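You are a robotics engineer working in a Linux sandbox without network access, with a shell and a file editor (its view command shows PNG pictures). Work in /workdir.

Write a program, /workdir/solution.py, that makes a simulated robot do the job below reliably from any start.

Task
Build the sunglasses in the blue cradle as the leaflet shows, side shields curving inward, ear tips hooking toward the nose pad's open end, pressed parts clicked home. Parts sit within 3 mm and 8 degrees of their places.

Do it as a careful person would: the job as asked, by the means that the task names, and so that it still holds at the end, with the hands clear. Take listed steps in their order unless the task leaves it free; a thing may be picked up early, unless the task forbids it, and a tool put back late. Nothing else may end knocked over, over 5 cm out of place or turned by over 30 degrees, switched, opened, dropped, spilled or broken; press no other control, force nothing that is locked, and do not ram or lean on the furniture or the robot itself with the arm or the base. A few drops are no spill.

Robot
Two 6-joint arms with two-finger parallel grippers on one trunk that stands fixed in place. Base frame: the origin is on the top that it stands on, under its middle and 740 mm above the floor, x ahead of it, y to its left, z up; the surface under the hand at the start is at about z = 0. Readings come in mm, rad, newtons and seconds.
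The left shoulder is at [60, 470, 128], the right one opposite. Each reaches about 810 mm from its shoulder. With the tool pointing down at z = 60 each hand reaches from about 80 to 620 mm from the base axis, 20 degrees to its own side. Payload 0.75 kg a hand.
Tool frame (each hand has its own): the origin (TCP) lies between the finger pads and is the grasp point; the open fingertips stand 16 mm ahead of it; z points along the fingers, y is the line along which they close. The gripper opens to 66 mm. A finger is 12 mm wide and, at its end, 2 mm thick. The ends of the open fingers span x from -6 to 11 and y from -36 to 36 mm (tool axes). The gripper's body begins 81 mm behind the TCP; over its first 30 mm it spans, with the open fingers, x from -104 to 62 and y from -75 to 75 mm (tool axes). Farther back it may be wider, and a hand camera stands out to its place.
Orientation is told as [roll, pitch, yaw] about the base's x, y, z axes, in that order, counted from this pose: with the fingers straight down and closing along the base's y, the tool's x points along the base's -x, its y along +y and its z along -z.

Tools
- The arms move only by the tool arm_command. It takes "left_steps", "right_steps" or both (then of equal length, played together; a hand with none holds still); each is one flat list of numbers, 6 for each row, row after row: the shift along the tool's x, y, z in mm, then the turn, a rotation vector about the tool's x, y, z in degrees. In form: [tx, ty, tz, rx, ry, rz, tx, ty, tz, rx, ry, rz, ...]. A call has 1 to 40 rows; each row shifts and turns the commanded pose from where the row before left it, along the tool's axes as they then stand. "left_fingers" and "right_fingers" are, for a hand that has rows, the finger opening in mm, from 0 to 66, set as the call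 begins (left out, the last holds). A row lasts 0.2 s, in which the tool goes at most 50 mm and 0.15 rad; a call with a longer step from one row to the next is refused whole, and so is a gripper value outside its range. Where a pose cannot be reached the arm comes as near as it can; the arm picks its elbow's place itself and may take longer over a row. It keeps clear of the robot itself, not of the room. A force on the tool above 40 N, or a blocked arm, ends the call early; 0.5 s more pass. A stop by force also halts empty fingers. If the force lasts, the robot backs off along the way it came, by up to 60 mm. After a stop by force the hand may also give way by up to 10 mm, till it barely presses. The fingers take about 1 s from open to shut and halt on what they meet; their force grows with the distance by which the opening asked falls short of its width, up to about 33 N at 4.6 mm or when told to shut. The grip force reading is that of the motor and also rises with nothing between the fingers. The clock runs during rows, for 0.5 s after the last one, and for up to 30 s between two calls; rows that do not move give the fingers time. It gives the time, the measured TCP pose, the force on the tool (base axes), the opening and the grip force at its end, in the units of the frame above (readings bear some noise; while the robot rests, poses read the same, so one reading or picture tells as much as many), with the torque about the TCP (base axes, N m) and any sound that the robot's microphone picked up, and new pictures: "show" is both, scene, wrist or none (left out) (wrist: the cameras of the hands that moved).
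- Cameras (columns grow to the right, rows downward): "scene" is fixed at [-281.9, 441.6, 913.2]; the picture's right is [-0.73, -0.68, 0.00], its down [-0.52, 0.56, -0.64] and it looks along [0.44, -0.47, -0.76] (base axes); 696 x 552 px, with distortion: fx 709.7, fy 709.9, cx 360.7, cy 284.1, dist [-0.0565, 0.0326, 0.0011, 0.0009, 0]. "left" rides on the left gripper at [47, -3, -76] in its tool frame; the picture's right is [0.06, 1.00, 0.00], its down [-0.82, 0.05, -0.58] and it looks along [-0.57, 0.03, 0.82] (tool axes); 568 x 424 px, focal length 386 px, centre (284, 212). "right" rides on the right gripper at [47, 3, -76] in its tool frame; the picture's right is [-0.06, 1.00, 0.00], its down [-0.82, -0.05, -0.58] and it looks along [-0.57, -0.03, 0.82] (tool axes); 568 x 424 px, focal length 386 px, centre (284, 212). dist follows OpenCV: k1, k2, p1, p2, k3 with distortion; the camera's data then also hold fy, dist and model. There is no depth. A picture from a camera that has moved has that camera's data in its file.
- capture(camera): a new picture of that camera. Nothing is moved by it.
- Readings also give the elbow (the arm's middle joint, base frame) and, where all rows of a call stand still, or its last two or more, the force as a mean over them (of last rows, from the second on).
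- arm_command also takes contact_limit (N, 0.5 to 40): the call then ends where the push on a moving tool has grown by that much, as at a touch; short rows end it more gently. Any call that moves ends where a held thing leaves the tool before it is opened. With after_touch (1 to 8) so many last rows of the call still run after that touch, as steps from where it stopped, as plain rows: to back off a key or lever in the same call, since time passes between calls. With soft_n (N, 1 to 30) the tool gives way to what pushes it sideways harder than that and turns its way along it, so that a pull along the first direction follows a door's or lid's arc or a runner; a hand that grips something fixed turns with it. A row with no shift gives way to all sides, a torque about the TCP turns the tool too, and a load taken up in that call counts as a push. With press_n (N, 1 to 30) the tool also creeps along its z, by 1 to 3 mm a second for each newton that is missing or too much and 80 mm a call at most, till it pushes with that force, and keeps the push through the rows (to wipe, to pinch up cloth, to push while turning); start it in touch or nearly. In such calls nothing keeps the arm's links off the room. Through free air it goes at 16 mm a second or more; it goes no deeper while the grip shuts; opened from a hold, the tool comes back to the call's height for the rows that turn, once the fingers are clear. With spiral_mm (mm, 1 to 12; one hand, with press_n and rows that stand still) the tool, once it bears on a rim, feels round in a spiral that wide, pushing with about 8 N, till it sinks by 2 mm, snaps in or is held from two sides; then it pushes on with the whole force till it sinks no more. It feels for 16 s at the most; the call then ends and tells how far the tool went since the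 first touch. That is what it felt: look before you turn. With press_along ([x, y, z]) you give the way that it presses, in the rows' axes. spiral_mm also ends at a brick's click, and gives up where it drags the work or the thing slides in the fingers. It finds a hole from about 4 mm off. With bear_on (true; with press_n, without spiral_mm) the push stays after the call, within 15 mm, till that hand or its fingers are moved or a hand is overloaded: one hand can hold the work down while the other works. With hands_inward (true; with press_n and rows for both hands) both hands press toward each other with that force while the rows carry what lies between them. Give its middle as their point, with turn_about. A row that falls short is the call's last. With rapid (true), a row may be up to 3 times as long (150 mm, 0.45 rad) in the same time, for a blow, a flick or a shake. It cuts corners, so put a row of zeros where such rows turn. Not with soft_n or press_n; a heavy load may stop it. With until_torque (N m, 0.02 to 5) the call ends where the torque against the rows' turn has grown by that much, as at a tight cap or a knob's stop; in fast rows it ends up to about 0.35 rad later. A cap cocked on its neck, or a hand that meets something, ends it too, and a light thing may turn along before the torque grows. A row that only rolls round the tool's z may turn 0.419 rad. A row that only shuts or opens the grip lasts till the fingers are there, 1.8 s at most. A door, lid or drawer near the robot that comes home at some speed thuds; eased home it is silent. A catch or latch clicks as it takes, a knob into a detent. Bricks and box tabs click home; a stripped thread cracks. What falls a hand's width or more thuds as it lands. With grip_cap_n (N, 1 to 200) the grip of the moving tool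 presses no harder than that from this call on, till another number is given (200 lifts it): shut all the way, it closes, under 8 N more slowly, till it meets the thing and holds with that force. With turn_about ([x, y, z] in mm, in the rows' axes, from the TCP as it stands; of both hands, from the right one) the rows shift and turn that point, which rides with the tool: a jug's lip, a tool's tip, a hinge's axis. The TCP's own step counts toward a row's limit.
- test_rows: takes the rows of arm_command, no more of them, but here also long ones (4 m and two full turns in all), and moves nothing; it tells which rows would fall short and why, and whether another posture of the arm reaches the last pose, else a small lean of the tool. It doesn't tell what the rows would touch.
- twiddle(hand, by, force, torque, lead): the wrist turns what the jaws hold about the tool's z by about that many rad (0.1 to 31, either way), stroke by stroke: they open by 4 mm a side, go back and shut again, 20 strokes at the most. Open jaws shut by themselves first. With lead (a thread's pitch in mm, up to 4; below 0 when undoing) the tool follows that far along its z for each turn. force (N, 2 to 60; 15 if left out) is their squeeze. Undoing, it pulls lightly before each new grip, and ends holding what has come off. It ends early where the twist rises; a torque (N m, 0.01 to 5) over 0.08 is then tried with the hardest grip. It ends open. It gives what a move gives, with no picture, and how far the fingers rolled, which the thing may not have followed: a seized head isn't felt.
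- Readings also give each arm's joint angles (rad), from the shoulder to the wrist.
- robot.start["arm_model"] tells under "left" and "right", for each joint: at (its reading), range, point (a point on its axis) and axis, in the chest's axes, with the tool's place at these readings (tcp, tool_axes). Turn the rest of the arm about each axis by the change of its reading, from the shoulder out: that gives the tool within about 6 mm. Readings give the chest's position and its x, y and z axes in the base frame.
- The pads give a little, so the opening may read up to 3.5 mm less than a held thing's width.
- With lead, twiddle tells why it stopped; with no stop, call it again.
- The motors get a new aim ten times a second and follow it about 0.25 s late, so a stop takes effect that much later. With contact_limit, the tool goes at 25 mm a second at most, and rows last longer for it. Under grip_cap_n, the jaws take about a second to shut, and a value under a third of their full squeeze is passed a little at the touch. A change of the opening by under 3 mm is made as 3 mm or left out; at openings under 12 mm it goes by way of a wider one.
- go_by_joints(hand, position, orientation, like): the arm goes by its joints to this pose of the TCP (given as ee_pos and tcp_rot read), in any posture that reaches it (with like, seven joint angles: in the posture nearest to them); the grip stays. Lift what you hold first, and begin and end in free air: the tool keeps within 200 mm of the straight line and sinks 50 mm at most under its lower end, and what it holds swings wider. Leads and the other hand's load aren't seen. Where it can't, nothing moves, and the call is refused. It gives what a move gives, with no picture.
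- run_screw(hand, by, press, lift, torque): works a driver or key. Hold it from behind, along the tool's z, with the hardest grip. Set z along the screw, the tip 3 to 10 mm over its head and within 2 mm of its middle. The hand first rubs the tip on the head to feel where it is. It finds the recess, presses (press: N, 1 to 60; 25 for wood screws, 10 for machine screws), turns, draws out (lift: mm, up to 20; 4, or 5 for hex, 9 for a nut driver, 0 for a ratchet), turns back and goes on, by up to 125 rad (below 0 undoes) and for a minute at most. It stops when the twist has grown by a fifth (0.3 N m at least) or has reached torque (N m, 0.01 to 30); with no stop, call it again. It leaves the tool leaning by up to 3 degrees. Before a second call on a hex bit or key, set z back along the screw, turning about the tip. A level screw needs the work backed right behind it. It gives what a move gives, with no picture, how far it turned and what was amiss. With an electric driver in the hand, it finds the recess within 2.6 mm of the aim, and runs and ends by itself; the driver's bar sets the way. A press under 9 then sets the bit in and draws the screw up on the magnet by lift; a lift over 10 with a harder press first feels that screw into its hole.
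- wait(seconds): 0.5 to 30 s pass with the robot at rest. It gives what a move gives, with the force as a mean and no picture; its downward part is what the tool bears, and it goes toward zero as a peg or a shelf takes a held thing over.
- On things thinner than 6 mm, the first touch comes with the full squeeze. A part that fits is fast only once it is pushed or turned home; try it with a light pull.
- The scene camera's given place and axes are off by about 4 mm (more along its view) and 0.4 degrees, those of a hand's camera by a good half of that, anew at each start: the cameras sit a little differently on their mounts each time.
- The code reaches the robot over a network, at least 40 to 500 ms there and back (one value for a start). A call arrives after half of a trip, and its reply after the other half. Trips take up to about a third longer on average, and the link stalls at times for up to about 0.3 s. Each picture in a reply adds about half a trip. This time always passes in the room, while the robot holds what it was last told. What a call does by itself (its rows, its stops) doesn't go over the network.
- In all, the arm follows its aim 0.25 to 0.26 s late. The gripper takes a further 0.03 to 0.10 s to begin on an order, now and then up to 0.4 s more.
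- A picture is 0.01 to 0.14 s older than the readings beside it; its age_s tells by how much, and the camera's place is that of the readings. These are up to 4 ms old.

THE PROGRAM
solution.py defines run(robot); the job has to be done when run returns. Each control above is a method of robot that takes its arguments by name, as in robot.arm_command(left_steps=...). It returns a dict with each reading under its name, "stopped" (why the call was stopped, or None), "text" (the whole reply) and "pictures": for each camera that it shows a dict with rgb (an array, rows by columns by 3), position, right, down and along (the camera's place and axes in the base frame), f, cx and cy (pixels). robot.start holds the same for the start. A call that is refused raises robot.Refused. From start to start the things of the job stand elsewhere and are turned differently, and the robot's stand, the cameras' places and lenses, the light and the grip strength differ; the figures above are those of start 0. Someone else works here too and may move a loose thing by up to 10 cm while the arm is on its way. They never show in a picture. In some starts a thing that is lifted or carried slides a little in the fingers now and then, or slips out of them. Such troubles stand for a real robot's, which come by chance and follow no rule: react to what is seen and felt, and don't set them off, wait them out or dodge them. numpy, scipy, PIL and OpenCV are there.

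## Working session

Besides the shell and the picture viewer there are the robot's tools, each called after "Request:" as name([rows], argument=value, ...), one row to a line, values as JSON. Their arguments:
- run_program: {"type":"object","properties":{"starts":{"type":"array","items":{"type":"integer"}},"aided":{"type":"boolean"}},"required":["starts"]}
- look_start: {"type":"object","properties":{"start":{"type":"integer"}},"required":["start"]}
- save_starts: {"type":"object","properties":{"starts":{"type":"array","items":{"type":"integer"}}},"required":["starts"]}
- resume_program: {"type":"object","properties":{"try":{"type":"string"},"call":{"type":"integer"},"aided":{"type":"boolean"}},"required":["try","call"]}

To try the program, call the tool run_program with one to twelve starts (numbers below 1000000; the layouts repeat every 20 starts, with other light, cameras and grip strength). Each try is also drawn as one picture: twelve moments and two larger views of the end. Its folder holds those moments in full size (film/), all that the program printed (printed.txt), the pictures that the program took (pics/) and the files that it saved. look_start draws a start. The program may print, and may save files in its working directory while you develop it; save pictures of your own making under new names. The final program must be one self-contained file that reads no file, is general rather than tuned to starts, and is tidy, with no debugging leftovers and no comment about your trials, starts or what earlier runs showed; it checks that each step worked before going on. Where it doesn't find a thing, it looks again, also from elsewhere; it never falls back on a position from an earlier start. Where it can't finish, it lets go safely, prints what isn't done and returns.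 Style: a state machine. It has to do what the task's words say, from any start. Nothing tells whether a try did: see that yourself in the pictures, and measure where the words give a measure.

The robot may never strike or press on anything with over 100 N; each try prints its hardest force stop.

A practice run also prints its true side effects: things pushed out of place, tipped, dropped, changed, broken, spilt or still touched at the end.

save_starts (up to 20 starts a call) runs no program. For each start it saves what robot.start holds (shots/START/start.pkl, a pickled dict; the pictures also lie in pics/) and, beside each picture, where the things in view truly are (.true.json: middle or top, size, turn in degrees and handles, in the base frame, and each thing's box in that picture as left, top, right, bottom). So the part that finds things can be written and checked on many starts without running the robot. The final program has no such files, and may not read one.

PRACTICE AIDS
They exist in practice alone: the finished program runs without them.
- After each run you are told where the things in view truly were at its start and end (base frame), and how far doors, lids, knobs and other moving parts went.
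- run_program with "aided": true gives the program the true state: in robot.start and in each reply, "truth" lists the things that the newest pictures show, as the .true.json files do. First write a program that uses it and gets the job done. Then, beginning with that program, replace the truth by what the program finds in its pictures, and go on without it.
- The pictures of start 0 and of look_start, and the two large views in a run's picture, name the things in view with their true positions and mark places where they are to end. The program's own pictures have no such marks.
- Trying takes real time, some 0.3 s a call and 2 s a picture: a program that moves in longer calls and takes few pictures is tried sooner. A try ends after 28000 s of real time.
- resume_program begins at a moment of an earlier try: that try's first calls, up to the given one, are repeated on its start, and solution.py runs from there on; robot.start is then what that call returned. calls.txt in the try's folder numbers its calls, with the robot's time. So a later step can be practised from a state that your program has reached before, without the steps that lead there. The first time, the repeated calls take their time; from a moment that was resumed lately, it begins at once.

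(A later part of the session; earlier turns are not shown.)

```bash
cd /workdir; cat src/a_geometry.py src/b_vision.py
```

```text
"""Builds the sunglasses in the blue cradle.

Every thing is a small set of convex solids. The hand cameras track the edges of these
solids, which calibrates the arms and locates board, frame and parts. A state machine
then takes each part of the leaflet through find, pick, carry, fit and check.
Lengths are in mm and angles in rad; poses are 4 x 4 matrices.
"""
import contextlib
import functools
import itertools
from dataclasses import dataclass

import cv2
import numpy as np
from scipy.spatial import ConvexHull

X, Y, Z = np.eye(3)
IDENTITY = np.eye(4)
DEG = np.pi / 180


# ---------------------------------------------------------------- poses

def pose(rotation=None, position=(0, 0, 0)):
    m = np.eye(4)
    m[:3, 3] = position
    if rotation is not None:
        m[:3, :3] = rotation
    return m


def shift(*position):
    return pose(position=np.ravel(position))


def turn(vector):
    return cv2.Rodrigues(np.asarray(vector, float))[0]


def turn_vector(rotation):
    return cv2.Rodrigues(np.ascontiguousarray(rotation))[0].ravel()


def turn_between(a, b):
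    """The smallest rotation that takes direction a to direction b."""
    axis = np.cross(a, b)
    if np.linalg.norm(axis) < 1e-6:
        axis = np.cross(a, X if abs(a[0]) < 0.9 else Y)
    return turn(unit(axis) * angle(a, b))


def inverse(m):
    return pose(m[:3, :3].T, -m[:3, :3].T @ m[:3, 3])


def apply(m, points):
    return np.asarray(points, float) @ m[:3, :3].T + m[:3, 3]


def from_twist(v):
    return pose(turn(v[3:]), v[:3])


def to_twist(m):
    return np.r_[m[:3, 3], turn_vector(m[:3, :3])]


def turned_about(point, vector):
    return shift(point) @ pose(turn(vector)) @ shift(-np.asarray(point, float))


def blend(a, b, share):
    return a @ from_twist(share * to_twist(inverse(a) @ b))


def unit(v):
    return np.asarray(v, float) / np.linalg.norm(v)


def angle(a, b):
    return np.arccos(np.clip(unit(a) @ unit(b), -1, 1))


def size(v):
    return float(np.linalg.norm(v))


def beyond(v, slack):
    """The part of a vector that is longer than a slack."""
    return v * (1 - slack / max(size(v), slack))


# ---------------------------------------------------------------- shapes

COLOURS = dict(
    white=(225, 222, 220), cradle=(60, 85, 125), mat=(170, 170, 172), wood=(175, 125, 75),
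    table=(160, 105, 62), black=(30, 30, 32), robot=(48, 48, 52), red=(205, 55, 55),
    blue=(45, 85, 175), green=(60, 160, 80), yellow=(190, 160, 35), orange=(230, 112, 38),
    brown=(75, 48, 30), rim=(215, 180, 135))
MATERIALS = list(COLOURS)
PALETTE = np.array(list(COLOURS.values()), float)


def rectangle(x0, x1, y0, y1, z):
    return np.array([[x0, y0, z], [x1, y0, z], [x1, y1, z], [x0, y1, z]], float)


def centred(half_x, half_y, z, x=0, y=0):
    return rectangle(x - half_x, x + half_x, y - half_y, y + half_y, z)


def upright(x, y0, y1, z0, z1):
    return np.array([[x, y0, z0], [x, y1, z0], [x, y1, z1], [x, y0, z1]], float)


def loft(first, second, material, edges='fsj'):
    """A convex solid between two outlines; edges names those that show: of the first
    outline, of the second, and those that join the two."""
    return np.vstack([first, second]), material, edges


def box(x0, x1, y0, y1, z0, z1, material, edges='fsj'):
    return loft(rectangle(x0, x1, y0, y1, z0), rectangle(x0, x1, y0, y1, z1), material, edges)


def tube(outer0, outer1, inner0, inner1, material):
    def wall(outer, inner, k):
        return np.array([outer[k], outer[k - 1], inner[k - 1], inner[k]])
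    return [loft(wall(outer0, inner0, k), wall(outer1, inner1, k), material) for k in range(4)]


def ring(y, profile, material, count=28):
    r, z = np.array(profile, float).T
    cuts = [np.c_[r * np.cos(a), y + r * np.sin(a), z] for a in np.linspace(0, 2 * np.pi, count + 1)]
    return [loft(a, b, material, 'j') for a, b in zip(cuts, cuts[1:])]


def disc(x, y, radius, z0, z1, material, edges='fs', count=40):
    a = np.arange(count) * 2 * np.pi / count
    rims = [np.c_[x + radius * np.cos(a), y + radius * np.sin(a), np.full(count, z)] for z in (z0, z1)]
    return loft(*rims, material, edges)


def faces(points):
    """The planes of a convex hull, as rows of outward normal and offset."""
    return np.unique(ConvexHull(points).equations.round(5), axis=0)


def distinct(directions):
    """The three axes, and those of the directions that differ from all before them."""
    kept = np.eye(3)
    for direction in directions:
        if np.abs(kept @ direction).max() < np.cos(0.15):
            kept = np.vstack([kept, direction])
    return kept


class Shape:
    """Convex solids, with their face planes and with samples along their visible edges."""

    def __init__(self, solids, spacing=1.5, is_round=False):
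        self.solids, self.corners, self.is_round = solids, [corners for corners, _, _ in solids], is_round
        self.materials = [MATERIALS.index(material) for _, material, _ in solids]
        self.material, self.vertices = solids[0][1], np.vstack(self.corners)
        self.centres = np.array([c.mean(0) for c in self.corners])
        self.radii = np.array([np.linalg.norm(c - c.mean(0), axis=1).max() for c in self.corners])
        self.planes = [faces(c) for c in self.corners]
        self.starts = np.cumsum([0] + [len(c) for c in self.corners[:-1]])
        self.middle = (self.vertices.min(0) + self.vertices.max(0)) / 2
        self.radius = np.linalg.norm(self.vertices - self.middle, axis=1).max()
        samples = [np.zeros((0, 6))]
        for corners, _, edges in solids:
            n = len(corners) // 2
            pairs = dict(f=[(k, (k + 1) % n) for k in range(n)],
                         s=[(n + k, n + (k + 1) % n) for k in range(n)],
                         j=[(k, n + k) for k in range(n)])
            for i, j in itertools.chain(*(pairs[kind] for kind in edges)):
                run = corners[j] - corners[i]
                if size(run) > 0.8:
                    count = int(np.clip(round(size(run) / spacing), 1, 120))
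                    shares = (np.arange(count)[:, None] + 0.5) / count
                    samples.append(np.c_[corners[i] + shares * run, np.tile(unit(run), (count, 1))])
        self.points, self.tangents = np.hsplit(np.vstack(samples), 2)

    def weight(self):
        """The centre of gravity."""
        return np.average(self.centres, axis=0, weights=[ConvexHull(c).volume for c in self.corners])

    def resting_faces(self):
        """The outward normals of the sides on which the shape lies without tipping."""
        planes, stable = faces(self.vertices), []
        for normal, offset in zip(planes[:, :3], planes[:, 3]):
            height = -(normal @ self.weight + offset)
            slant = np.sqrt(np.maximum(1 - (planes[:, :3] @ normal) ** 2, 0))
            others = slant > 0.03
            inside = -(planes[others, :3] @ (self.weight + height * normal) + planes[others, 3]) / slant[others]
            if inside.min() > 0.15 * height and all(angle(normal, known) > 0.2 for known in stable):
                stable.append(normal)
        return stable

    def falls_back(self, face, down):
        """Whether the shape, let go with this direction down, surely settles on that face."""
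        tipped = turn_vector(turn_between(face, down))
        tipped *= 1 + 10 * DEG / max(size(tipped), 1e-6)
        heights = [((self.vertices - self.weight) @ turn(share * tipped) @ face).max() for share in (0, 0.5, 0.9, 1)]
        return bool((np.diff(heights) >= 0).all())

    def axes(self):
        """The directions of its faces."""
        return distinct(np.vstack(self.planes)[:, :3])

    def runs(self):
        """The directions of the edges that join the outlines of its first solids."""
        return distinct([unit(run) for c in self.corners[:2] for run in c[len(c) // 2:] - c[:len(c) // 2]])

    def squashed(self, middle, axis, share):
        """The shape with only this share of its width along an axis."""
        return Shape([(c - (1 - share) * np.outer((c - middle) @ axis, axis), *rest) for c, *rest in self.solids], 1.0)

    def spans(self, placed, axes):
        """Where each solid begins and ends along each axis."""
        along = apply(placed, self.vertices) @ axes.T
        return np.minimum.reduceat(along, self.starts), np.maximum.reduceat(along, self.starts)


def gap_between(movers, scene, enough=30.0):
    """A lower bound on the distance between two lists of (shape, pose); below 0 where they overlap."""
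    for (first, here), (second, there) in itertools.product(movers, scene):
        if size(apply(here, first.middle) - apply(there, second.middle)) - first.radius - second.radius < enough:
            crossed = np.cross((first.runs @ here[:3, :3].T)[:, None], there[:3, :3].T).reshape(-1, 3)
            axes = np.vstack([first.axes @ here[:3, :3].T, second.axes @ there[:3, :3].T,
                              crossed / np.maximum(np.linalg.norm(crossed, axis=1, keepdims=True), 1e-3)])
            (low, high), (other_low, other_high) = first.spans(here, axes), second.spans(there, axes)
            enough = min(enough, np.maximum(low[:, None] - other_high, other_low - high[:, None]).max(2).min())
    return enough


def bottom(shape, placed):
    return apply(placed, shape.vertices)[:, 2].min()


def lying(shape, face, yaw, middle, floor):
    """The pose of a shape that lies on one of its sides."""
    placed = pose(turn(yaw * Z) @ turn_between(face, -Z), middle) @ shift(-shape.middle)
    return shift(0, 0, floor - bottom(shape, placed)) @ placed


# The board's and the frame's origin is on the table, under the middle of the frame.
BOARD_TOP = 9.0
BOARD_X, BOARD_Y = (-120, 80), (-250, 250)
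RIM_Y, SOCKET_X, SOCKET_Y, STUD_X = 34.0, 4.0, 66.0, 7.5
HOLDER_X, HOLDER_Y, PEG_Y, PEDESTAL_X, PEDESTAL_Y = 35.0, 135.0, 205.0, -75.0, 130.0


def holder_solids():
    """What stands on the board's mat: the cradle and the holders of the parts."""
    solids = [box(-37.3, 37.3, -82.3, 82.3, BOARD_TOP, 17, 'cradle'),
              box(-108, -64.2, -17, 17, BOARD_TOP, 14.3, 'wood'),
              box(-80, -76, -2, 2, 14.3, 19.5, 'wood', '')]
    for s in (-1, 1):
        solids += [box(u * 27.2, u * 35, s * 22, s * 46, 17, 21, 'cradle', '') for u in (-1, 1)]
        solids += [box(-8, 16, s * 72.7, s * 80, 17, 21, 'cradle', ''),
                   disc(PEDESTAL_X, s * PEDESTAL_Y, 13, BOARD_TOP, 21, 'mat', '', 12),
                   loft(*(centred(11.8, 11.8, z, HOLDER_X, s * PEG_Y) for z in (BOARD_TOP, 14.7)), 'wood'),
                   loft(*(centred(2.8, 1.3, z, HOLDER_X, s * PEG_Y) for z in (14.7, 25)), 'wood', '')]
        solids += tube(*(centred(a, b, z, HOLDER_X, s * HOLDER_Y)
                         for a, b in ((15, 11), (7.7, 4.1)) for z in (BOARD_TOP, 33)), 'wood')
    return solids


def board_shape():
    return Shape([box(*BOARD_X, *BOARD_Y, 0, 7.9, 'wood', ''), box(*BOARD_X, *BOARD_Y, 7.9, 8, 'rim', 's'),
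                  box(-115, 75, -245, 245, 8, BOARD_TOP, 'mat', ''), *holder_solids()], 2.5)


def frame_shape():
    solids = [box(2, 13, -12, 12, 17, 23.3, 'white'),
              loft(centred(2.4, 2.4, 23.3, STUD_X), centred(2.4, 2.4, 27.2, STUD_X), 'white'),
              loft(centred(2.4, 2.4, 27.2, STUD_X), centred(1.8, 1.8, 29.7, STUD_X), 'white', 's')]
    for s in (-1, 1):
        def cut(a, b, z):
            return centred(a, b, z, SOCKET_X, s * 66.15)
        solids += ring(s * RIM_Y, [(18.75, 17), (21.45, 17), (21.45, 20.3), (18.75, 20.3)], 'white')
        solids += ring(s * RIM_Y, [(21.45, 17), (26.5, 17), (26.5, 23.5), (22.8, 23.5), (21.45, 21.2)], 'white')
        solids += tube(cut(9.05, 5.7, 17), cut(9.05, 5.7, 28.2), cut(4.2, 2.25, 17), cut(4.2, 2.25, 28.2), 'white')
        solids += tube(cut(9.05, 5.7, 28.2), cut(9.05, 5.7, 30), cut(4.2, 2.25, 28.2), cut(5.2, 3.2, 30), 'white')
        solids += [box(-4, 12, s * 56, s * 61, 17, 21, 'white', '')]
    return Shape(solids, 2.0)


# A part's origin is the middle of its lower end, and its axes are those of its place.
def lens_shape():
    return Shape([disc(0, 0, 21, 0, 4, 'brown')], is_round=True)


def nose_shape():
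    solids = tube(*(centred(half, half, z) for half in (6.05, 2.9) for z in (0, 7)), 'orange')
    solids += [loft(centred(6.05, 6.05, 7), centred(6.05, 6.05, 11), 'orange')]
    solids += [loft(upright(-6, s * 2.2, s * 6, 1.1, 11), upright(-23.4, s * 8, s * 11, 1.1, 11), 'orange', 'sj')
               for s in (-1, 1)]
    return Shape(solids, 1.0)


def temple_shape(colour):
    return Shape([loft(centred(4, 2, 0), centred(4, 2, 10), colour),
                  loft(centred(5.8, 2.25, 10), centred(5.8, 2.25, 76.5), colour),
                  loft(centred(5.8, 2.25, 76.5), centred(4.1, 1.65, 85.5), colour, 'sj'),
                  loft(centred(3.05, 1.4, 85.5), centred(3.05, 1.4, 100), colour, 'j'),
                  loft(centred(3.05, 1.4, 100), centred(2.4, 1.0, 101), colour, 's')])


def shield_shape():
    solids = tube(*(centred(a, b, z) for a, b in ((9.25, 5.55), (6.9, 3.35)) for z in (0, 22)), 'black')
    for s in (-1, 1):
        root, bend, end = (upright(s * 9.25, -1.45, 1.45, 0, 21.9), upright(s * 17, 2, 4.9, 0, 18.85),
                           upright(s * 24.5, 9.5, 12.3, 0, 8.8))
        solids += [loft(root, bend, 'black', 'j'), loft(bend, end, 'black', 'sj')]
    return Shape(solids)


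def tip_shape(colour):
    cuts = [centred(6.45, 4.5, 0), centred(6.45, 4.5, 15), rectangle(-6.7, 4.7, -3.9, 3.9, 26),
            rectangle(-12.5, -1.8, -3.3, 3.3, 37), rectangle(-23, -15.3, -2.7, 2.7, 48)]
    return Shape([loft(a, b, colour) for a, b in zip(cuts, cuts[1:])])


FINGERTIP = np.array([3.4, 0, 15.7])        # middle of the line between the tips, tool frame


def finger_shape(side):
    def cut(back, thickness):
        return rectangle(-1.55 - 0.355 * back, 8.4 + 0.21 * back, side * (0.098 * back - 0.1),
                         side * thickness, FINGERTIP[2] - back)
    a = np.arange(8) * np.pi / 4
    bulge = [np.c_[21 + 10 * np.cos(a), np.full(8, side * y), 10 * np.sin(a) - 53] for y in (6.5, 27)]
    return Shape([loft(cut(0, 1.55), cut(35, 15.7), 'robot', 'fj'), loft(cut(35, 15.7), cut(55, 26), 'robot', ''),
                  loft(cut(55, 26), cut(76, 28), 'robot', ''), loft(*bulge, 'robot', ''),
                  box(-18, 24, side * 7, side * 28, -82, -58, 'robot', '')], 1.0)


BOARD, HOLDERS, FRAME = board_shape(), Shape(holder_solids()), frame_shape()
TABLE = Shape([box(-150, 800, -700, 700, -30, 0, 'table', '')])
LEAFLET = Shape([loft(centred(96, 210, 0), centred(1, 210, 265, x=38), 'white')], 6.0)
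STANDS = Shape([disc(0, 0, 54, 0, 62, 'robot', '', 12), disc(0, 0, 29, 62, 700, 'robot', '', 12),
                *(disc(60, y, radius, 0, top, 'robot', '', 16)
                  for y in (-470, 470) for radius, top in ((114, 18), (76, 170)))])
FINGERS = {side: finger_shape(side) for side in (-1, 1)}
< truncated lines 352-513 >
...=1, keepdims=True)
        known = (length > 1.5) & (edges.materials >= 0).all(1, keepdims=True)
        return known * step / np.maximum(length, 1e-6)

    def match(self, edges, placed, radius):
        """How far along its normal the picture shows each edge, and how clearly (0 to 1)."""
        count = len(edges.points)
        if not count:
            return np.zeros(0), np.zeros(0)
        pixels, normals = self.project(apply(placed, edges.points)), edges.normals
        steps = np.arange(-radius - 1, radius + 1.01, 0.5)
        profile = 0
        for aside in (-1, 0, 1):
            grid = (pixels + aside * normals @ [[0, 1], [-1, 0]])[:, None] + steps[:, None] * normals[:, None]
            profile = profile + cv2.remap(self.smooth, grid.astype(np.float32), None, cv2.INTER_LINEAR,
                                          borderMode=cv2.BORDER_REPLICATE) / 3
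        slope, steps = profile[:, 2:] - profile[:, :-2], steps[1:-1]
        strength, contrast = np.linalg.norm(slope, axis=2), self.contrasts(edges)
        agrees = ((slope * contrast[:, None]).sum(2) > 0.3 * strength) | ~contrast.any(1)[:, None]
        peak = np.pad((strength[:, 1:-1] >= strength[:, :-2]) & (strength[:, 1:-1] > strength[:, 2:]), ((0, 0), (1, 1)))
        merit = peak * agrees * np.sqrt(strength) * np.exp(-0.5 * (steps / (0.8 * radius)) ** 2)
        rows, best = np.arange(count), np.clip(merit.argmax(1), 1, len(steps) - 2)
        before, top, after = (strength[rows, best + k] for k in (-1, 0, 1))
        fine = np.clip(0.5 * (before - after) / np.minimum(before - 2 * top + after, -1e-6), -0.5, 0.5)
        return steps[best] + 0.5 * fine, (merit[rows, best] > 0) * np.clip((top - 0.08) / 0.6, 0, 1)

    def equations(self, edges, placed, radius, samples=50):
        """Normal equations for the twist, in the shape's own frame, that lays its edges on the picture's.
        Neighbouring samples err alike, so all together count as no more than so many samples."""
        if radius > 3:
            edges = edges.where(edges.outline)
        offsets, clarity = self.match(edges, placed, radius)
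        points = apply(placed, edges.points)
        gradient = np.c_[edges.normals, -(edges.normals * points[:, :2]).sum(1) / points[:, 2]]
        gradient = (gradient * self.focal / points[:, 2:]) @ placed[:3, :3]
        jacobian = np.c_[gradient, np.cross(edges.points, gradient)]
        weight = clarity ** 2 / (1 + (3 * offsets / radius) ** 2) * np.where(edges.outline, 1, 0.4)
        weight *= min(1, samples / max(weight.sum(), 1)) / (0.25 * radius) ** 2
        return jacobian.T @ (weight[:, None] * jacobian), jacobian.T @ (weight * offsets)

    def agreement(self, edges, placed, within=1.0):
        """For each edge sample, whether the picture shows it in its place."""
        offsets, clarity = self.match(edges, placed, 2)
        return (np.abs(offsets) < within) & (clarity > 0.1)

    def best_offset(self, edges, placed, reach, turns=(0,), scales=(1,)):
        """Searches the picture for an outline; gives the pixels where its samples fit best."""
        contrast = self.contrasts(edges).astype(np.float32)
        pixels = self.project(apply(placed, edges.points))
        slack, half = 20, int(reach) // 2
        border = 2 * (half + slack) + 2
        blurred = cv2.GaussianBlur(self.smooth, (0, 0), 2.0)
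        dx, dy = (np.pad(cv2.Sobel(blurred, cv2.CV_32F, *order) / 8, ((border, border), (border, border), (0, 0)))
                  [::2, ::2] for order in ((1, 0), (0, 1)))
        useful = np.nonzero(contrast.any(1))[0]
        useful = useful[np.unique(np.round(pixels[useful] / 5), axis=0, return_index=True)[1]]
        if len(useful) < 6:
            return pixels
        maps = []
        for k in useful:
            u, v = np.round((pixels[k] + border) / 2).astype(int)
            window = np.s_[v - half - slack:v + half + slack + 1, u - half - slack:u + half + slack + 1]
            maps.append(np.clip((dx[window] * edges.normals[k, 0] + dy[window] * edges.normals[k, 1]) @ contrast[k],
                                -0.15, 0.35))
        middle, best = pixels[useful].mean(0), (-np.inf, pixels)
        for rotation, scale in itertools.product(turns, scales):
            moved = (pixels - middle) @ turn(rotation * Z)[:2, :2].T * scale + middle
            starts = np.clip(np.round((moved - pixels)[useful] / 2).astype(int), -slack, slack) + slack
            total = sum(m[v:v + 2 * half + 1, u:u + 2 * half + 1] for m, (u, v) in zip(maps, starts))
            if total.max() > best[0]:
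                row, column = np.unravel_index(total.argmax(), total.shape)
                best = total.max(), moved + 2 * (np.array([column, row]) - half)
        return best[1]

    def point_equations(self, own, placed, pixels, spread):
        """Normal equations for the twist that brings a shape's points to the given pixels."""
        points = apply(placed, own)
        matrix, vector = np.zeros((6, 6)), np.zeros(6)
        for axis in (0, 1):
            gradient = np.c_[np.tile(np.eye(2)[axis], (len(own), 1)), -points[:, axis] / points[:, 2]]
            gradient = (gradient * self.focal / points[:, 2:]) @ placed[:3, :3]
            jacobian = np.c_[gradient, np.cross(own, gradient)]
            matrix += jacobian.T @ jacobian
            vector += jacobian.T @ (pixels - self.project(points))[:, axis]
        return matrix / (len(own) * spread ** 2), vector / (len(own) * spread ** 2)

    def silhouette(self, scene, scale=1.0, corner=(0, 0), extent=None):
        """The pixels that a scene covers, in a window of the picture drawn at a scale."""
        width, height = extent or (self.width, self.height)
        mask = np.zeros((height, width), np.uint8)
        for shape, placed in scene:
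            for corners in shape.corners:
                points = apply(placed, corners)
                front, behind = points[points[:, 2] >= 5], points[points[:, 2] < 5]
                if len(front):
                    cuts = [a + (b - a) * (a[2] - 5) / (a[2] - b[2]) for a in front for b in behind]
                    pixels = (self.project(np.vstack([front, *cuts])) - corner + 0.5) * scale - 0.5
                    hull = cv2.convexHull(np.round(pixels * 8).astype(np.int32))
                    cv2.fillConvexPoly(mask, hull, 1, shift=3)
        return mask > 0


def seen_from(camera, scene):
    view = inverse(camera)
    return [(shape, view @ placed) for shape, placed in scene]


# ---------------------------------------------------------------- calibration

class Calibration:
    """A Kalman filter over what the readings do not tell: for each arm the zeros of its joints,
    the seat of its camera and the play that is left, and the places of board and frame."""
    JOINTS, SEAT, PLAY = ({1: slice(k, k + 6), -1: slice(k + 18, k + 24)} for k in (0, 6, 12))
    BOARD, FRAME = slice(36, 42), slice(42, 48)
    PLAY_SPREAD = np.array([0.4, 0.4, 0.4, 0.004, 0.004, 0.003])
    BOARD_SPREAD = np.array([50, 50, 0.2, 1e-4, 1e-4, 0.2])

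    def __init__(self):
        arm = np.r_[0.025, 0.02, 0.02, 0.05, 0.04, 0.04, 1.5, 1.5, 2.2, [0.005] * 3, self.PLAY_SPREAD]
        spread = np.r_[arm, arm, self.BOARD_SPREAD, 0.3, 0.3, 0.05, 1e-4, 1e-4, 0.005]
        self.state, self.covariance = np.zeros(48), np.diag(spread ** 2)
        self.origin = np.eye(4)
        self.posture = {}

    def tool(self, side, reading, state=None):
        """Where the tool truly is at a reading."""
        state = self.state if state is None else state
        return forward(side, backward(side, reading) + state[self.JOINTS[side]]) @ from_twist(state[self.PLAY[side]])

    def joints(self, side, tool):
        """The joint readings at which the tool truly has this pose."""
        return backward(side, tool @ inverse(from_twist(self.state[self.PLAY[side]]))) - self.state[self.JOINTS[side]]

    def mount(self, side, state=None):
        return MOUNTS[side] @ from_twist((self.state if state is None else state)[self.SEAT[side]])

    def board(self, state=None):
        return self.origin @ from_twist((self.state if state is None else state)[self.BOARD])

    def frame(self, state=None):
        return self.board(state) @ from_twist((self.state if state is None else state)[self.FRAME])

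    def loosen(self, block, spread):
        self.covariance[block, block] += np.diag(np.square(spread))

    def after_contact(self, slide=1.0):
        """A push may have shifted the board on the table and the frame in its cradle."""
        self.loosen(self.BOARD, [slide, slide, 0, 0, 0, slide / 200])
        self.loosen(self.FRAME, [0.3, 0.3, 0, 0, 0, 0.004])

    def moved(self, side, reading):
        """The play found in one posture says less about another, the more the two differ."""
        joints, block = backward(side, reading), self.PLAY[side]
        kept = 0.9 * np.exp(-size(joints - self.posture.get(side, joints)) / 0.5)
        self.posture[side] = joints
        self.state[block] *= kept
        self.covariance[block] *= kept
        self.covariance[:, block] *= kept
        self.loosen(block, self.PLAY_SPREAD * np.sqrt(1 - kept ** 2))

    def in_camera(self, picture, state):
        """The poses of board, frame and tool in a picture's camera."""
        hand = inverse(self.mount(picture.side, state))
        view = hand @ inverse(self.tool(picture.side, picture.reading, state))
        return dict(board=view @ self.board(state), frame=view @ self.frame(state), hand=hand)

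    def jacobians(self, picture, state):
        at = self.in_camera(picture, state)
        result = {name: np.zeros((6, 48)) for name in at}
        for k in np.r_[self.JOINTS[picture.side], self.SEAT[picture.side], self.PLAY[picture.side], 36:48]:
            nudged = self.in_camera(picture, state + 1e-4 * np.eye(48)[k])
            for name in at:
                result[name][:, k] = to_twist(inverse(at[name]) @ nudged[name]) / 1e-4
        return result

    def solve(self, state, jacobians, equations):
        """One Gauss-Newton step from state, for equations given as (carrier, matrix, vector)."""
        information = np.linalg.inv(self.covariance)
        vector = information @ (self.state - state)
        for name, matrix, part in equations:
            information = information + jacobians[name].T @ matrix @ jacobians[name]
            vector = vector + jacobians[name].T @ part
        covariance = np.linalg.inv(information)
        return state + covariance @ vector, (covariance + covariance.T) / 2

    def see_fingers(self, picture):
        """Finds the camera's seat from the outline of the open fingers."""
        state = self.state
        jacobians = self.jacobians(picture, state)
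        for radius in (0, 6, 4, 3, 2, 2):
            hand = self.in_camera(picture, state)['hand']
            scene = fingers_at(hand, picture.gap)
            found = [picture.edges(scene, k) for k in (0, 1)]
            edges = Edges(np.vstack([e.points + [0, s * picture.gap / 2, 0] for e, s in zip(found, (-1, 1))]),
                          np.vstack([e.normals for e in found]), np.vstack([e.materials for e in found]))
            edges = edges.where(edges.outline)
            edges.materials[edges.materials < 0] = MATERIALS.index('mat')
            if radius:
                equations = picture.equations(edges, hand, radius, 20)
            else:
                pixels = picture.best_offset(edges, hand, 24, scales=(0.96, 0.98, 1, 1.02, 1.04))
                equations = picture.point_equations(edges.points, hand, pixels, 1.0)
            state, covariance = self.solve(state, jacobians, [('hand', *equations)])
        fits = picture.agreement(edges, self.in_camera(picture, state)['hand']).mean() > 0.7
        if fits:
            self.state, self.covariance = state, covariance
        return fits

    def fit_board(self, picture, standing, held, search):
        """Fits the edges of board and frame, first searching so many pixels around. Gives the share
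        of their outline that then agrees, its number of samples, the state and the covariance."""
        state, names = self.state, ('board', 'frame')
        for radius in ((0, 8, 6, 4, 3, 2, 2) if search else (5, 3, 2, 2)):
            at = self.in_camera(picture, state)
            if radius not in (2, 4, 6):
                scene = [(BOARD, at['board']), (FRAME, at['frame']), *fingers_at(at['hand'], picture.gap),
                         *seen_from(inverse(at['board']), standing), *seen_from(inverse(at['hand']), held)]
                edges = {name: picture.edges(scene, k) for k, name in enumerate(names)}
                jacobians = self.jacobians(picture, state)
                if sum(e.outline.sum() for e in edges.values()) < 20:
                    return 0.0, 0, self.state, self.covariance
            if radius:
                equations = [(name, *picture.equations(edges[name], at[name], radius)) for name in names]
            else:
                both = Edges(*(np.vstack([getattr(e, field) for e in edges.values()])
                               for field in ('points', 'normals', 'materials')))
                pixels = picture.best_offset(both, at['board'], search, np.arange(-4, 5, 2) * DEG * search / 50,
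                                             1 + np.array([-0.04, 0, 0.04]) * search / 50)
                equations = [('board', *picture.point_equations(both.points, at['board'], pixels, 1.0))]
            state, covariance = self.solve(state, jacobians, equations)
        at = self.in_camera(picture, state)
        agreed = np.hstack([picture.agreement(e.where(e.outline), at[name]) for name, e in edges.items()])
        return agreed.mean(), len(agreed), state, covariance

    def see_board(self, picture, standing, held):
        """Takes a picture into the filter, given what stands around (poses on the board) and what the
        hand holds (poses in the tool). Searches wider, and lets the board have slid, only where it must."""
        self.moved(picture.side, picture.reading)
        before, best = self.covariance, (0.55, None)
        for search, slide, doubt in ((0, 0, 0), (24, 0, 0.05), (50, 6, 0.12)):
            self.covariance = before.copy()
            self.loosen(self.BOARD, [slide, slide, 0, 0, 0, slide / 200])
            share, count, *estimate = self.fit_board(picture, standing, held, search)
            if share - doubt > best[0]:
                best = share - doubt, estimate
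            if not count or best[0] > 0.75:
                break
        self.state, self.covariance = best[1] or (self.state, before)
        picture.shows_board = best[1] is not None
        picture.camera = inverse(self.in_camera(picture, self.state)['board'])

    def place_board(self, placed):
        """Forgets where the board was and starts from a guess."""
        self.origin, self.state[self.BOARD] = placed, 0
        self.covariance[self.BOARD], self.covariance[:, self.BOARD] = 0, 0
        self.loosen(self.BOARD, self.BOARD_SPREAD)
```

```bash
cd /workdir; sed -n 350,429p src/a_geometry.py; sed -n 1,90p src/b_vision.py
```

```text
                  for y in (-470, 470) for radius, top in ((114, 18), (76, 170)))])
FINGERS = {side: finger_shape(side) for side in (-1, 1)}
GRIPPER = Shape([box(-42, 24, -75, 75, -108, -79, 'robot'), box(-48, 26, -28, 28, -215, -108, 'robot'),
                 box(24, 62, -12, 12, -94, -66, 'robot'), box(-106, -48, -24, 24, -152, -102, 'robot')], 8.0)
WALL = Shape([box(-150, 800, 0, 30, 0, 700, 'mat', '')])
LINK = Shape([box(-28, 28, -28, 28, -300, 20, 'robot', '')])


def fingers_at(tool, gap):
    return [(FINGERS[side], tool @ shift(0, side * gap / 2, 0)) for side in (-1, 1)]


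# ---------------------------------------------------------------- arm geometry

UPPER_ARM, FOREARM, HAND_LENGTH = np.array([59.55, 0, 300]), 300.0, 199.7
JOINT_LOW = np.array([-2.9, -1.0, 0.33, -2.9, 0.25, -2.9])
JOINT_HIGH = np.array([2.9, 1.17, 2.9, 2.9, 2.15, 2.9])
JOINT_FRICTION = np.array([0.0015, 0.008, 0.005, 0.002, 0.003, 0.001])    # rad that a joint trails
JOINT_STIFFNESS = 1000 * np.array([340, 340, 340, 100, 100, 100])       # N mm / rad
TOOL_DOWN = np.diag([-1.0, 1.0, -1.0])


def tool_rotation(yaw, pitch=0.0):
    return turn(yaw * Z) @ turn(pitch * Y) @ TOOL_DOWN


def forward(side, q):
    """Tool pose from joint angles; side is 1 for the left arm and -1 for the right."""
    upper = turn(q[0] * Z) @ turn(q[1] * Y)
    fore = upper @ turn(q[2] * Y)
    tool = fore @ turn(q[3] * Z) @ turn(q[4] * Y) @ turn(q[5] * Z)
    return pose(tool, shoulder(side) + upper @ UPPER_ARM + FOREARM * fore[:, 2] + HAND_LENGTH * tool[:, 2])


def backward(side, tool):
    """Joint angles for a tool pose; beyond its reach the arm comes out straight."""
    wrist = tool[:3, 3] - HAND_LENGTH * tool[:3, 2] - shoulder(side)
    upper, lean = size(UPPER_ARM), np.arctan2(UPPER_ARM[0], UPPER_ARM[2])
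    bend = np.arccos(np.clip((wrist @ wrist - upper ** 2 - FOREARM ** 2) / (2 * upper * FOREARM), -1, 1))
    waist = np.arctan2(wrist[1], wrist[0])
    lift = (np.arctan2(size(wrist[:2]), wrist[2]) - lean
            - np.arctan2(FOREARM * np.sin(bend), upper + FOREARM * np.cos(bend)))
    m = (turn(waist * Z) @ turn((lift + bend + lean) * Y)).T @ tool[:3, :3]
    return np.array([waist, lift, bend + lean, np.arctan2(m[1, 2], m[0, 2]),
                     np.arccos(np.clip(m[2, 2], -1, 1)), np.arctan2(m[2, 1], -m[2, 0])])


def to_spare(joints):
    """How far the joints are from their nearest limit."""
    return np.minimum(joints - JOINT_LOW, JOINT_HIGH - joints).min()


def hand_at(side, tool):
    """The gripper's body and the forearm."""
    q = backward(side, tool)
    wrist = pose(turn(q[0] * Z) @ turn((q[1] + q[2]) * Y), apply(tool, -HAND_LENGTH * Z))
    return [(GRIPPER, tool), (LINK, wrist)]


def elbow(side, q):
    return shoulder(side) + turn(q[0] * Z) @ turn(q[1] * Y) @ UPPER_ARM


def shoulder(side):
    return np.array([60.0, 470.0 * side, 128.0])


def camera_mount(side):
    along = unit([-0.5742, 0.0343 * side, 0.818])
    down = unit(np.cross(along, [0.06 * side, 1, 0]))
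    return pose(np.c_[np.cross(down, along), down, along], (47.15, -2.75 * side, -76.35))


MOUNTS = {side: camera_mount(side) for side in (-1, 1)}


def looking_at(target, distance, yaw, pitch):
    """The tool pose from which a hand camera has a point in the middle of its picture."""
    mount = MOUNTS[1] @ shift(0, 0, distance)
    return pose(tool_rotation(yaw, pitch), target) @ shift(-mount[:3, 3] * (1, 0, 1))


# ---------------------------------------------------------------- pictures and edges

def cast(scene, rays):
    """What each camera ray meets first in a list of (shape, pose in the camera):
    its depth, the index in the list, the material and the surface normal."""
    depth, normal = np.full(len(rays), 1e4), np.zeros((len(rays), 3))
    body, material = np.full(len(rays), -1), np.full(len(rays), -1)
    directions = rays / np.linalg.norm(rays, axis=1, keepdims=True)
    for index, (shape, placed) in enumerate(scene):
        origin, local = inverse(placed)[:3, 3], rays @ placed[:3, :3]
        centres = apply(placed, shape.centres)
        near = (directions @ centres.T) ** 2 >= (centres ** 2).sum(1) - shape.radii ** 2
        for solid in np.nonzero(near.any(0))[0]:
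            chosen, planes = np.nonzero(near[:, solid])[0], shape.planes[solid]
            slope = local[chosen] @ planes[:, :3].T
            slope[np.abs(slope) < 1e-12] = 1e-12
            reach = -(planes[:, :3] @ origin + planes[:, 3]) / slope
            entries = np.where(slope < 0, reach, -1e9)
            enter, leave = entries.max(1), np.where(slope > 0, reach, 1e9).min(1)
            hit = (enter <= leave) & (enter > 0) & (enter < depth[chosen])
            met = chosen[hit]
            depth[met], body[met], material[met] = enter[hit], index, shape.materials[solid]
            normal[met] = planes[entries[hit].argmax(1), :3] @ placed[:3, :3].T
    return depth, body, material, normal


@dataclass
class Edges:
    """Visible edge samples of a shape: points in its frame, their normals in the picture,
    and the materials to either side."""
    points: np.ndarray
    normals: np.ndarray
    materials: np.ndarray

    def where(self, chosen):
        return Edges(self.points[chosen], self.normals[chosen], self.materials[chosen])

    @property
    def outline(self):
        return self.materials[:, 0] != self.materials[:, 1]


class Picture:
    """A hand camera's picture, with the readings of that hand."""

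    def __init__(self, data, side, reading, gap):
        self.rgb = np.asarray(data['rgb'])[..., :3]
        self.smooth = cv2.GaussianBlur(np.sqrt(self.rgb.astype(np.float32)), (0, 0), 0.7)
        self.height, self.width = self.rgb.shape[:2]
        self.focal, self.centre = data['f'], np.array([data['cx'], data['cy']]) - 0.5
        self.side, self.reading, self.gap = side, reading, gap
        self.camera, self.shows_board = None, False         # the camera's pose on the board

    def project(self, points):
        return points[:, :2] / np.maximum(points[:, 2:], 1) * self.focal + self.centre

    def rays(self, pixels):
        return np.c_[(np.asarray(pixels) - self.centre) / self.focal, np.ones(len(pixels))]

    def contains(self, pixels, border=4):
        return ((pixels > border) & (pixels < (self.width - 1 - border, self.height - 1 - border))).all(1)

    def edges(self, scene, index):
        shape, placed = scene[index]
        points = apply(placed, shape.points)
        pixels = self.project(points)
        along = self.project(points + 0.1 * shape.tangents @ placed[:3, :3].T) - pixels
        length = np.linalg.norm(along, axis=1)
        seen = (points[:, 2] > 15) & self.contains(pixels) & (length * points[:, 2] > 0.025 * self.focal)
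        own, depth, pixels = shape.points[seen], points[seen, 2], pixels[seen]
        normals = along[seen] @ [[0, 1], [-1, 0]] / length[seen, None]
        probes = np.vstack([pixels + offset * normals for offset in (-0.3, 0.3, -2, 2)])
        met, body, material, facing = (a.reshape(4, len(own), *a.shape[1:]) for a in cast(scene, self.rays(probes)))
        visible = ((np.abs(met[:2] - depth) < 1.2) & (body[:2] == index)).any(0) & (met[:2].min(0) > depth - 1.2)
        marked = (material[0] != material[1]) | ((facing[0] * facing[1]).sum(1) < 0.8) | (np.abs(met[0] - met[1]) > 3)
        clean = (material[:2] == material[2:]).all(0)
        return Edges(own, normals, material[:2].T).where(visible & marked & clean)

    def contrasts(self, edges):
        """The direction in colour of the step across each edge; zero where that is not known."""
        step = np.sqrt(PALETTE[edges.materials[:, 1]]) - np.sqrt(PALETTE[edges.materials[:, 0]])
        length = np.linalg.norm(step, axis=1, keepdims=True)
        known = (length > 1.5) & (edges.materials >= 0).all(1, keepdims=True)
        return known * step / np.maximum(length, 1e-6)

    def match(self, edges, placed, radius):
        """How far along its normal the picture shows each edge, and how clearly (0 to 1)."""
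        count = len(edges.points)
```

```bash
cd /workdir; cat src/c_fit.py
```

```text
# ---------------------------------------------------------------- parts in pictures

# Mean and spread of log(red / green), log(green / blue) and log brightness, by material.
TONES = dict(
    mat=((0, 0, -0.1), (0.05, 0.05, 0.33)), cradle=((-0.21, -0.21, -0.6), (0.07, 0.06, 0.33)),
    table=((0.27, 0.33, -0.45), (0.07, 0.08, 0.35)), black=((0, -0.03, -1.6), (0.08, 0.08, 0.4)),
    red=((0.85, 0.11, -0.7), (0.3, 0.1, 0.45)), blue=((-0.35, -0.5, -0.75), (0.17, 0.11, 0.45)),
    green=((-0.68, 0.53, -0.7), (0.18, 0.13, 0.45)), yellow=((0.19, 1.1, -0.7), (0.08, 0.28, 0.45)),
    orange=((0.56, 0.72, -0.6), (0.11, 0.18, 0.5)), brown=((0.22, 0.22, -1.15), (0.1, 0.13, 0.3)))

ALIKE = dict(black=('black', 'robot'), mat=('mat', 'white'), table=('table', 'wood', 'rim'))


def look_alike(materials, material):
    """Which of the materials may pass for the given one in a picture."""
    return np.isin(materials, [MATERIALS.index(name) for name in ALIKE.get(material, (material,))])


def grown(mask, pixels):
    return cv2.dilate(mask.astype(np.uint8), np.ones((2 * pixels + 1,) * 2)) > 0


@dataclass
class View:
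    """A picture, its camera's pose, and the other things that may show in it."""
    picture: Picture
    camera: np.ndarray
    others: list

    def edges(self, shape, placed):
        scene = seen_from(self.camera, [(shape, placed), *self.others])
        return self.picture.edges(scene, 0), scene[0][1]

    def behind(self, pixels):
        """The depth, the point and the material of the other things at these pixels."""
        rays = self.picture.rays(pixels)
        depth, _, material, _ = cast(seen_from(self.camera, self.others), rays)
        return depth, apply(self.camera, rays * depth[:, None]), material

    def misfits(self):
        """How badly each pixel fits each material. Light and wood vary, so the mat sets
        the white balance, and the table's tone is taken from the picture."""
        logs = np.log(cv2.GaussianBlur(self.picture.rgb.astype(np.float32), (0, 0), 0.8) + 6)
        brightness = logs.mean(2) - np.percentile(logs.mean(2), 72) - 0.25
        tone = np.dstack([-np.diff(logs, axis=2), np.maximum(brightness, -1.8)])
        v, u = np.mgrid[8:self.picture.height:16, 8:self.picture.width:16].reshape(2, -1)
        materials, tints = self.behind(np.c_[u, v])[2], {}
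        for name in ('mat', 'table'):
            samples = tone[v, u][materials == MATERIALS.index(name)] - TONES[name][0]
            tints[name] = np.median(np.vstack([samples, np.zeros((8, 3))]), axis=0)
        misfits = {}
        for name, (mean, spread) in TONES.items():
            away = (tone - np.float32(mean + tints.get(name, tints['mat'] * (1, 1, 0)))) / np.float32(spread)
            misfits[name] = 4 * np.log1p((away ** 2).sum(2) / 5) + np.log(np.prod(spread))
        return misfits

    def likeness(self, material, behind, window=np.s_[:, :]):
        """For each pixel, from -1 where it surely shows something else to 1 where it shows the material.
        Rivals other than the materials behind count as unlikely."""
        rivals = [self.misfits[name][window] + 5 * ~grown(look_alike(behind, name) | (behind < 0), 3)
                  for name in TONES.keys() - {material}]
        return np.tanh((np.min(rivals, axis=0) - self.misfits[material][window]) / 2).astype(np.float32)


class Evidence:
    """What the colours of a view say for and against a shape's silhouette, round about a pose."""

    def __init__(self, view, shape, placed, slack):
        picture, self.shape, self.view = view.picture, shape, inverse(view.camera)
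        self.picture, points = picture, apply(self.view @ placed, shape.vertices)
        pixels, depth = picture.project(points), max(points[:, 2].mean(), 30)
        limit, margin = (picture.width, picture.height), slack * picture.focal / depth
        self.corner = np.clip(pixels.min(0) - margin, 0, np.subtract(limit, 4)).astype(int)
        far = np.clip(pixels.max(0) + margin, self.corner + 4, limit).astype(int)
        self.step = 1 + int(np.prod(far - self.corner) > 150 ** 2)
        window = np.s_[self.corner[1]:far[1]:self.step, self.corner[0]:far[0]:self.step]
        v, u = np.mgrid[window]
        met, spots, materials = view.behind(np.c_[u.ravel(), v.ravel()])
        materials = materials.reshape(u.shape)
        nearer = (met < points[:, 2].max()) & (spots[:, 2] > bottom(shape, placed) + 3)
        self.weights = view.likeness(shape.material, materials, window)
        self.weights = (self.weights + cv2.dilate(self.weights, np.ones((3, 3)))) / 2
        self.weights[grown(nearer.reshape(u.shape), 1) & (self.weights < 0)] = 0
        self.weights[grown(look_alike(materials, shape.material), 1)] = 0
        outline = cv2.morphologyEx(self.covered(placed), cv2.MORPH_GRADIENT, np.ones((2, 2)))
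        self.unit = 6 / max(outline.sum(), 60)

    def covered(self, placed):
        pixels = self.picture.project(apply(self.view @ placed, self.shape.vertices))
        pixels = np.round((pixels - self.corner) / self.step * 8).astype(np.int32)
        mask = np.zeros(self.weights.shape, np.uint8)
        for solid in np.split(pixels, self.shape.starts[1:]):
            cv2.fillConvexPoly(mask, cv2.convexHull(solid), 1, shift=3)
        return mask

    def score(self, placed):
        return self.unit * float(np.vdot(self.weights, self.covered(placed)))

    def filled(self, placed):
        """The share of the silhouette that has the shape's colour, of what can be judged."""
        weights = self.weights[self.covered(placed) > 0]
        return np.maximum(weights, 0).sum() / max(np.abs(weights).sum(), 10)


def spread_about(spreads, axes=np.eye(4)):
    """The root of the covariance of a twist, from spreads along other axes (their pose in the part)."""
    carry = np.kron(np.eye(2), axes[:3, :3])
    carry[:3, 3:] = np.cross(axes[:3, 3], axes[:3, :3].T).T
    return carry * np.asarray(spreads)


def search(evidence, guess, spread, rounds=14, count=40):
    """The pose near a guess whose silhouettes the colours bear out best, by an evolving sample."""
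    def merit(u):
        return sum(e.score(guess @ from_twist(spread @ u)) for e in evidence) - 0.5 * u @ u

    random = np.random.default_rng(0)
    mean, covariance, best = np.zeros(6), np.eye(6), (merit(np.zeros(6)), np.zeros(6))
    ranks = np.log(count // 4 + 0.5) - np.log(np.arange(count // 4) + 1)
    ranks /= ranks.sum()
    for _ in range(rounds):
        samples = mean + random.standard_normal((count, 6)) @ np.linalg.cholesky(covariance).T
        merits = np.array([merit(u) for u in samples])
        order = np.argsort(-merits)[:len(ranks)]
        if merits[order[0]] > best[0]:
            best = merits[order[0]], samples[order[0]]
        steps = samples[order] - mean
        mean, covariance = mean + ranks @ steps, 0.45 * covariance + 0.55 * (steps.T * ranks) @ steps
    return best[0], guess @ from_twist(spread @ best[1])


def refine(shape, guess, spread, views, start=None, radii=(4, 3, 2, 2, 2)):
    """Fits a shape's edges to the views, held near a guess by its spread."""
    placed, information = guess if start is None else start, np.linalg.inv(spread @ spread.T)
    for radius in radii:
        matrix, vector = information.copy(), -information @ to_twist(inverse(guess) @ placed)
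        for view in views:
            edges, seen = view.edges(shape, placed)
            if len(edges.points) > 3:
                more = view.picture.equations(edges, seen, radius)
                matrix, vector = matrix + more[0], vector + more[1]
        placed = placed @ from_twist(np.linalg.solve(matrix, vector))
    return placed


def agreement(shape, placed, views, within=1.0, inner=False):
    """The share of a shape's outline, or of its inner edges, that the views show in its place."""
    agreed = []
    for view in views:
        edges, seen = view.edges(shape, placed)
        agreed += list(view.picture.agreement(edges.where(edges.outline != inner), seen, within))
    return sum(agreed) / max(len(agreed), 15)


def best_of(scored, count):
    return sorted(scored, key=lambda entry: -entry[0])[:count]


def recognise(shape, middle, floors, views):
    """Fits a shape that lies somehow near a point, at one of some heights. Gives the pose that explains
    the views best, or None where it explains them badly, and its lead over the best other way to lie."""
    evidence = [Evidence(view, shape, shift(middle - shape.middle), shape.radius + 6) for view in views]
    spread = spread_about([4, 4, 3, 0.25, 0.25, 0.25], shift(shape.middle))
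    starts = []
    for face, floor in itertools.product(shape.resting_faces, floors):
        poses = [lying(shape, face, yaw, middle, floor) for yaw in np.arange(0, 360, 30) * DEG]
        starts += best_of([search(evidence, placed, spread * 0.6, 4, 16) for placed in poses], 2)
    starts = best_of([search(evidence, placed, spread, 10, 32) for _, placed in best_of(starts, 12)], 4)
    flips = [turned_about(shape.middle, np.pi * axis) for axis in (0 * X, X, Y, Z)]
    starts += [search(evidence, starts[0][1] @ flip, spread * 0.5, 6, 24) for flip in flips]
    fits = [refine(shape, start, spread, views) for _, start in starts]
    merits = [sum(e.score(placed) for e in evidence) / len(views) / 10 + agreement(shape, placed, views)
              + 0.5 * agreement(shape, placed, views, inner=True) for placed in fits]
    best = fits[np.argmax(merits)]
    rivals = [merit for merit, placed in zip(merits, fits) if apart(shape, best, placed) > 3]
    shown = borne_out(agreement(shape, best, views, 1.5), np.median([e.filled(best) for e in evidence]))
    return best if shown else None, max(merits) - max(rivals, default=0)


def apart(shape, here, there):
    """How far a shape at one pose stands out from itself at another."""
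    return np.linalg.norm(apply(here, shape.points)[:, None] - apply(there, shape.points), axis=2).min(1).max()


def borne_out(outline, filled):
    """Whether these shares of a shape's outline and of its colour show that it is there."""
    return outline > 0.6 or (outline > 0.2 and filled > 0.75)


def track(shape, guess, spread, view):
    """Fits a shape to one view, near a guess; gives None where the view does not show it there."""
    evidence = Evidence(view, shape, guess, 14)
    if shape.is_round:
        spread = np.diag([1, 1, 1, 1, 1, 0.02]) @ spread
    fits = [refine(shape, guess, spread, [view], search([evidence], guess, spread)[1]),
            refine(shape, guess, spread, [view], radii=(8, 6, 4, 3, 2, 2))]
    merits = [(agreement(shape, placed, [view], 1.5), evidence.filled(placed)) for placed in fits]
    best = int(np.argmax([outline + 2 * filled for outline, filled in merits]))
    return fits[best] if borne_out(*merits[best]) else None


def without_depth(shape, placed, guess, spread, view):
    """A fitted pose, moved along the line of sight to where the guess makes it likeliest."""
    sight = np.r_[shape.middle - apply(inverse(placed), view.camera[:3, 3]), 0, 0, 0]
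    away, along = np.linalg.solve(spread, np.c_[to_twist(inverse(guess) @ placed), sight]).T
    return placed @ from_twist(-sight * (away @ along) / (along @ along))


def blobs(view, shape):
    """Patches of a shape's colour that the other things in a view do not explain, as (merit, middle)."""
    picture = view.picture
    v, u = np.mgrid[2:picture.height:4, 2:picture.width:4]
    depth, spots, materials = (cv2.resize(a.reshape(*u.shape, -1).astype(np.float32), (picture.width, picture.height),
                                          interpolation=cv2.INTER_NEAREST)
                               for a in view.behind(np.c_[u.ravel(), v.ravel()]))
    likeness = view.likeness(shape.material, materials)
    hidden = grown((materials < 0) | (spots[..., 2] > 40) | look_alike(materials, shape.material)
                   | look_alike(materials, 'robot'), 6)
    mask = cv2.morphologyEx(((likeness > 0.2) & ~hidden).astype(np.uint8), cv2.MORPH_OPEN, np.ones((2, 2)))
    count, labels = cv2.connectedComponents(grown(mask, 2).astype(np.uint8))
    sides = np.sort(np.ptp(shape.vertices, axis=0))
    found = []
    for patch in ((labels == k) & (mask > 0) for k in range(1, count)):
        pixels = np.argwhere(patch)[:, ::-1]
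        scale = np.median(depth[patch]) / picture.focal
        share = len(pixels) * scale ** 2 / (0.5 * sides[1] * sides[2])
        if 0.15 < share < 2.5 and np.ptp(pixels, axis=0).max() * scale < 2.6 * shape.radius:
            ray = view.camera[:3, :3] @ picture.rays([pixels.mean(0)])[0]
            height = np.median(spots[patch][:, 2]) + sides[0] / 2
            whole = picture.contains(pixels, 2).all() and not (grown(patch, 2) & hidden).any()
            found.append((likeness[patch].mean() * min(share, 1) * (1 if whole else 0.5),
                          view.camera[:3, 3] + ray * (height - view.camera[2, 3]) / ray[2]))
    return found


def sightings(shape, views):
    """The points at which views show a shape's colour unexplained, the best attested first."""
    found = [(merit, point, view) for view in views for merit, point in blobs(view, shape)]
    points = []
    while found:
        first = best_of(found, 1)[0][1]
        group = [entry for entry in found if size(entry[1] - first) < shape.radius]
        found = [entry for entry in found if size(entry[1] - first) >= shape.radius]
        matrix, vector = 0.02 * np.eye(3), 0.02 * first
        for merit, point, view in group:
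            ray = unit(point - view.camera[:3, 3])
            across = merit * (np.eye(3) - np.outer(ray, ray))
            matrix, vector = matrix + across, vector + across @ point
        points.append((sum(merit for merit, _, _ in group), np.linalg.solve(matrix, vector)))
    return [point for _, point in best_of(points, len(points))]


# ---------------------------------------------------------------- board, leaflet and table from above

CELL = 4.0


def ground(middle, cells, height):
    """The points of a level square grid."""
    grid = (np.arange(2 * cells + 1) - cells) * CELL
    return np.stack([*np.meshgrid(grid + middle[0], grid + middle[1]), np.full((len(grid),) * 2, height)], axis=-1)


def from_above(picture, camera, plane, hiding):
    """A picture laid on a grid of points: its colours, and 1 where nothing hides the grid."""
    points = apply(inverse(camera), plane.reshape(-1, 3))
    pixels = np.where(points[:, 2:] > 50, picture.project(points), -9).reshape(len(plane), -1, 2).astype(np.float32)
    free = ~grown(picture.silhouette(seen_from(camera, hiding)), 8)
    return (cv2.remap(cv2.GaussianBlur(picture.rgb, (0, 0), 1.5), pixels, None, cv2.INTER_LINEAR),
            cv2.remap(free.astype(np.float32), pixels, None, cv2.INTER_NEAREST))


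def best_match(seen, model, plane, yaws):
    """Slides and turns a square model over a map of the table; gives the best score and its pose."""
    half, matches = len(model) // 2, []
    for yaw in yaws:
        template = cv2.warpAffine(model, cv2.getRotationMatrix2D((half, half), -float(yaw), 1), model.shape[:2])
        _, score, _, (column, row) = cv2.minMaxLoc(cv2.matchTemplate(seen, template, cv2.TM_CCORR))
        matches.append((score, pose(turn(yaw * DEG * Z), (*plane[row + half, column + half, :2], 0))))
    return best_of(matches, 1)[0]


def guess_board(picture, camera):
    """The likeliest pose of the board in a picture taken from above."""
    def features(rgb, weight):
        logs = np.log(rgb.astype(np.float32) + 10)
        both = np.dstack([logs[..., 1], 2 * (logs[..., 2] - logs[..., 0])]) * weight[..., None]
        mean = cv2.GaussianBlur(both, (0, 0), 6) / (cv2.GaussianBlur(weight, (0, 0), 6)[..., None] + 1e-3)
        return np.clip(both - mean * weight[..., None], -0.4, 0.4)

    plane, patch = ground(camera[:3, 3], 140, 14.0), ground((0, 0), 70, 14.0)
    seen = from_above(picture, camera, plane, fingers_at(camera @ inverse(MOUNTS[picture.side]), picture.gap))
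    above = pose(TOOL_DOWN, (0, 0, 3000))
    material = cast(seen_from(above, [(shape, IDENTITY) for shape in (BOARD, FRAME, TABLE)]),
                    apply(inverse(above), patch.reshape(-1, 3)) / 2986)[2]
    model = PALETTE[np.where(material < 0, MATERIALS.index('table'), material)].reshape(patch.shape)
    return best_match(features(*seen), features(model, np.ones(patch.shape[:2], np.float32)), plane,
                      range(0, 360, 5))[1]


def map_wood(views):
    """A grid on the near part of the table, and for each point of it from -1 where the views show wood
    to 1 where they show something pale; 0 where they show nothing."""
    plane, pale, count = ground((300, 0), 190, 0.0), 0, 0
    for view in views:
        hiding = [(shape, placed) for shape, placed in view.others if shape not in (TABLE, LEAFLET, WALL)]
        rgb, valid = from_above(view.picture, view.camera, plane, hiding)
        logs = np.log(rgb.astype(np.float32) + 10)
        valid *= (rgb.min(2) < 245) & (plane[..., 0] < 660)
        pale, count = pale + valid * np.tanh((0.28 - logs[..., 0] + logs[..., 2]) / 0.1), count + valid
    return plane, pale / np.maximum(count, 1)


def find_edge(plane, pale, side):
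    """How far the wood of the table reaches to one side."""
    outward, wood = side * plane[::side, 0, 1], -pale[::side].sum(1)
    return outward[np.argmax(np.cumsum(wood * (outward > 500)))]


def find_leaflet(plane, pale):
    """The pose of the leaflet, from the line where its pale page meets the wood; None if it does not show."""
    x, y, _ = np.moveaxis(ground((0, 0), 62, 0.0), 2, 0)
    page = (x > 0) & (x < 20) & (np.abs(y) < 210)
    model = 2.0 * page - ((np.abs(x) < 20) & (np.abs(y) < 240))
    score, foot = best_match(np.float32(pale + (pale != 0)), np.float32(model), plane, range(-60, 61, 2))
    return foot @ shift(96, 0, 0) if score > 0.3 * page.sum() else None
```

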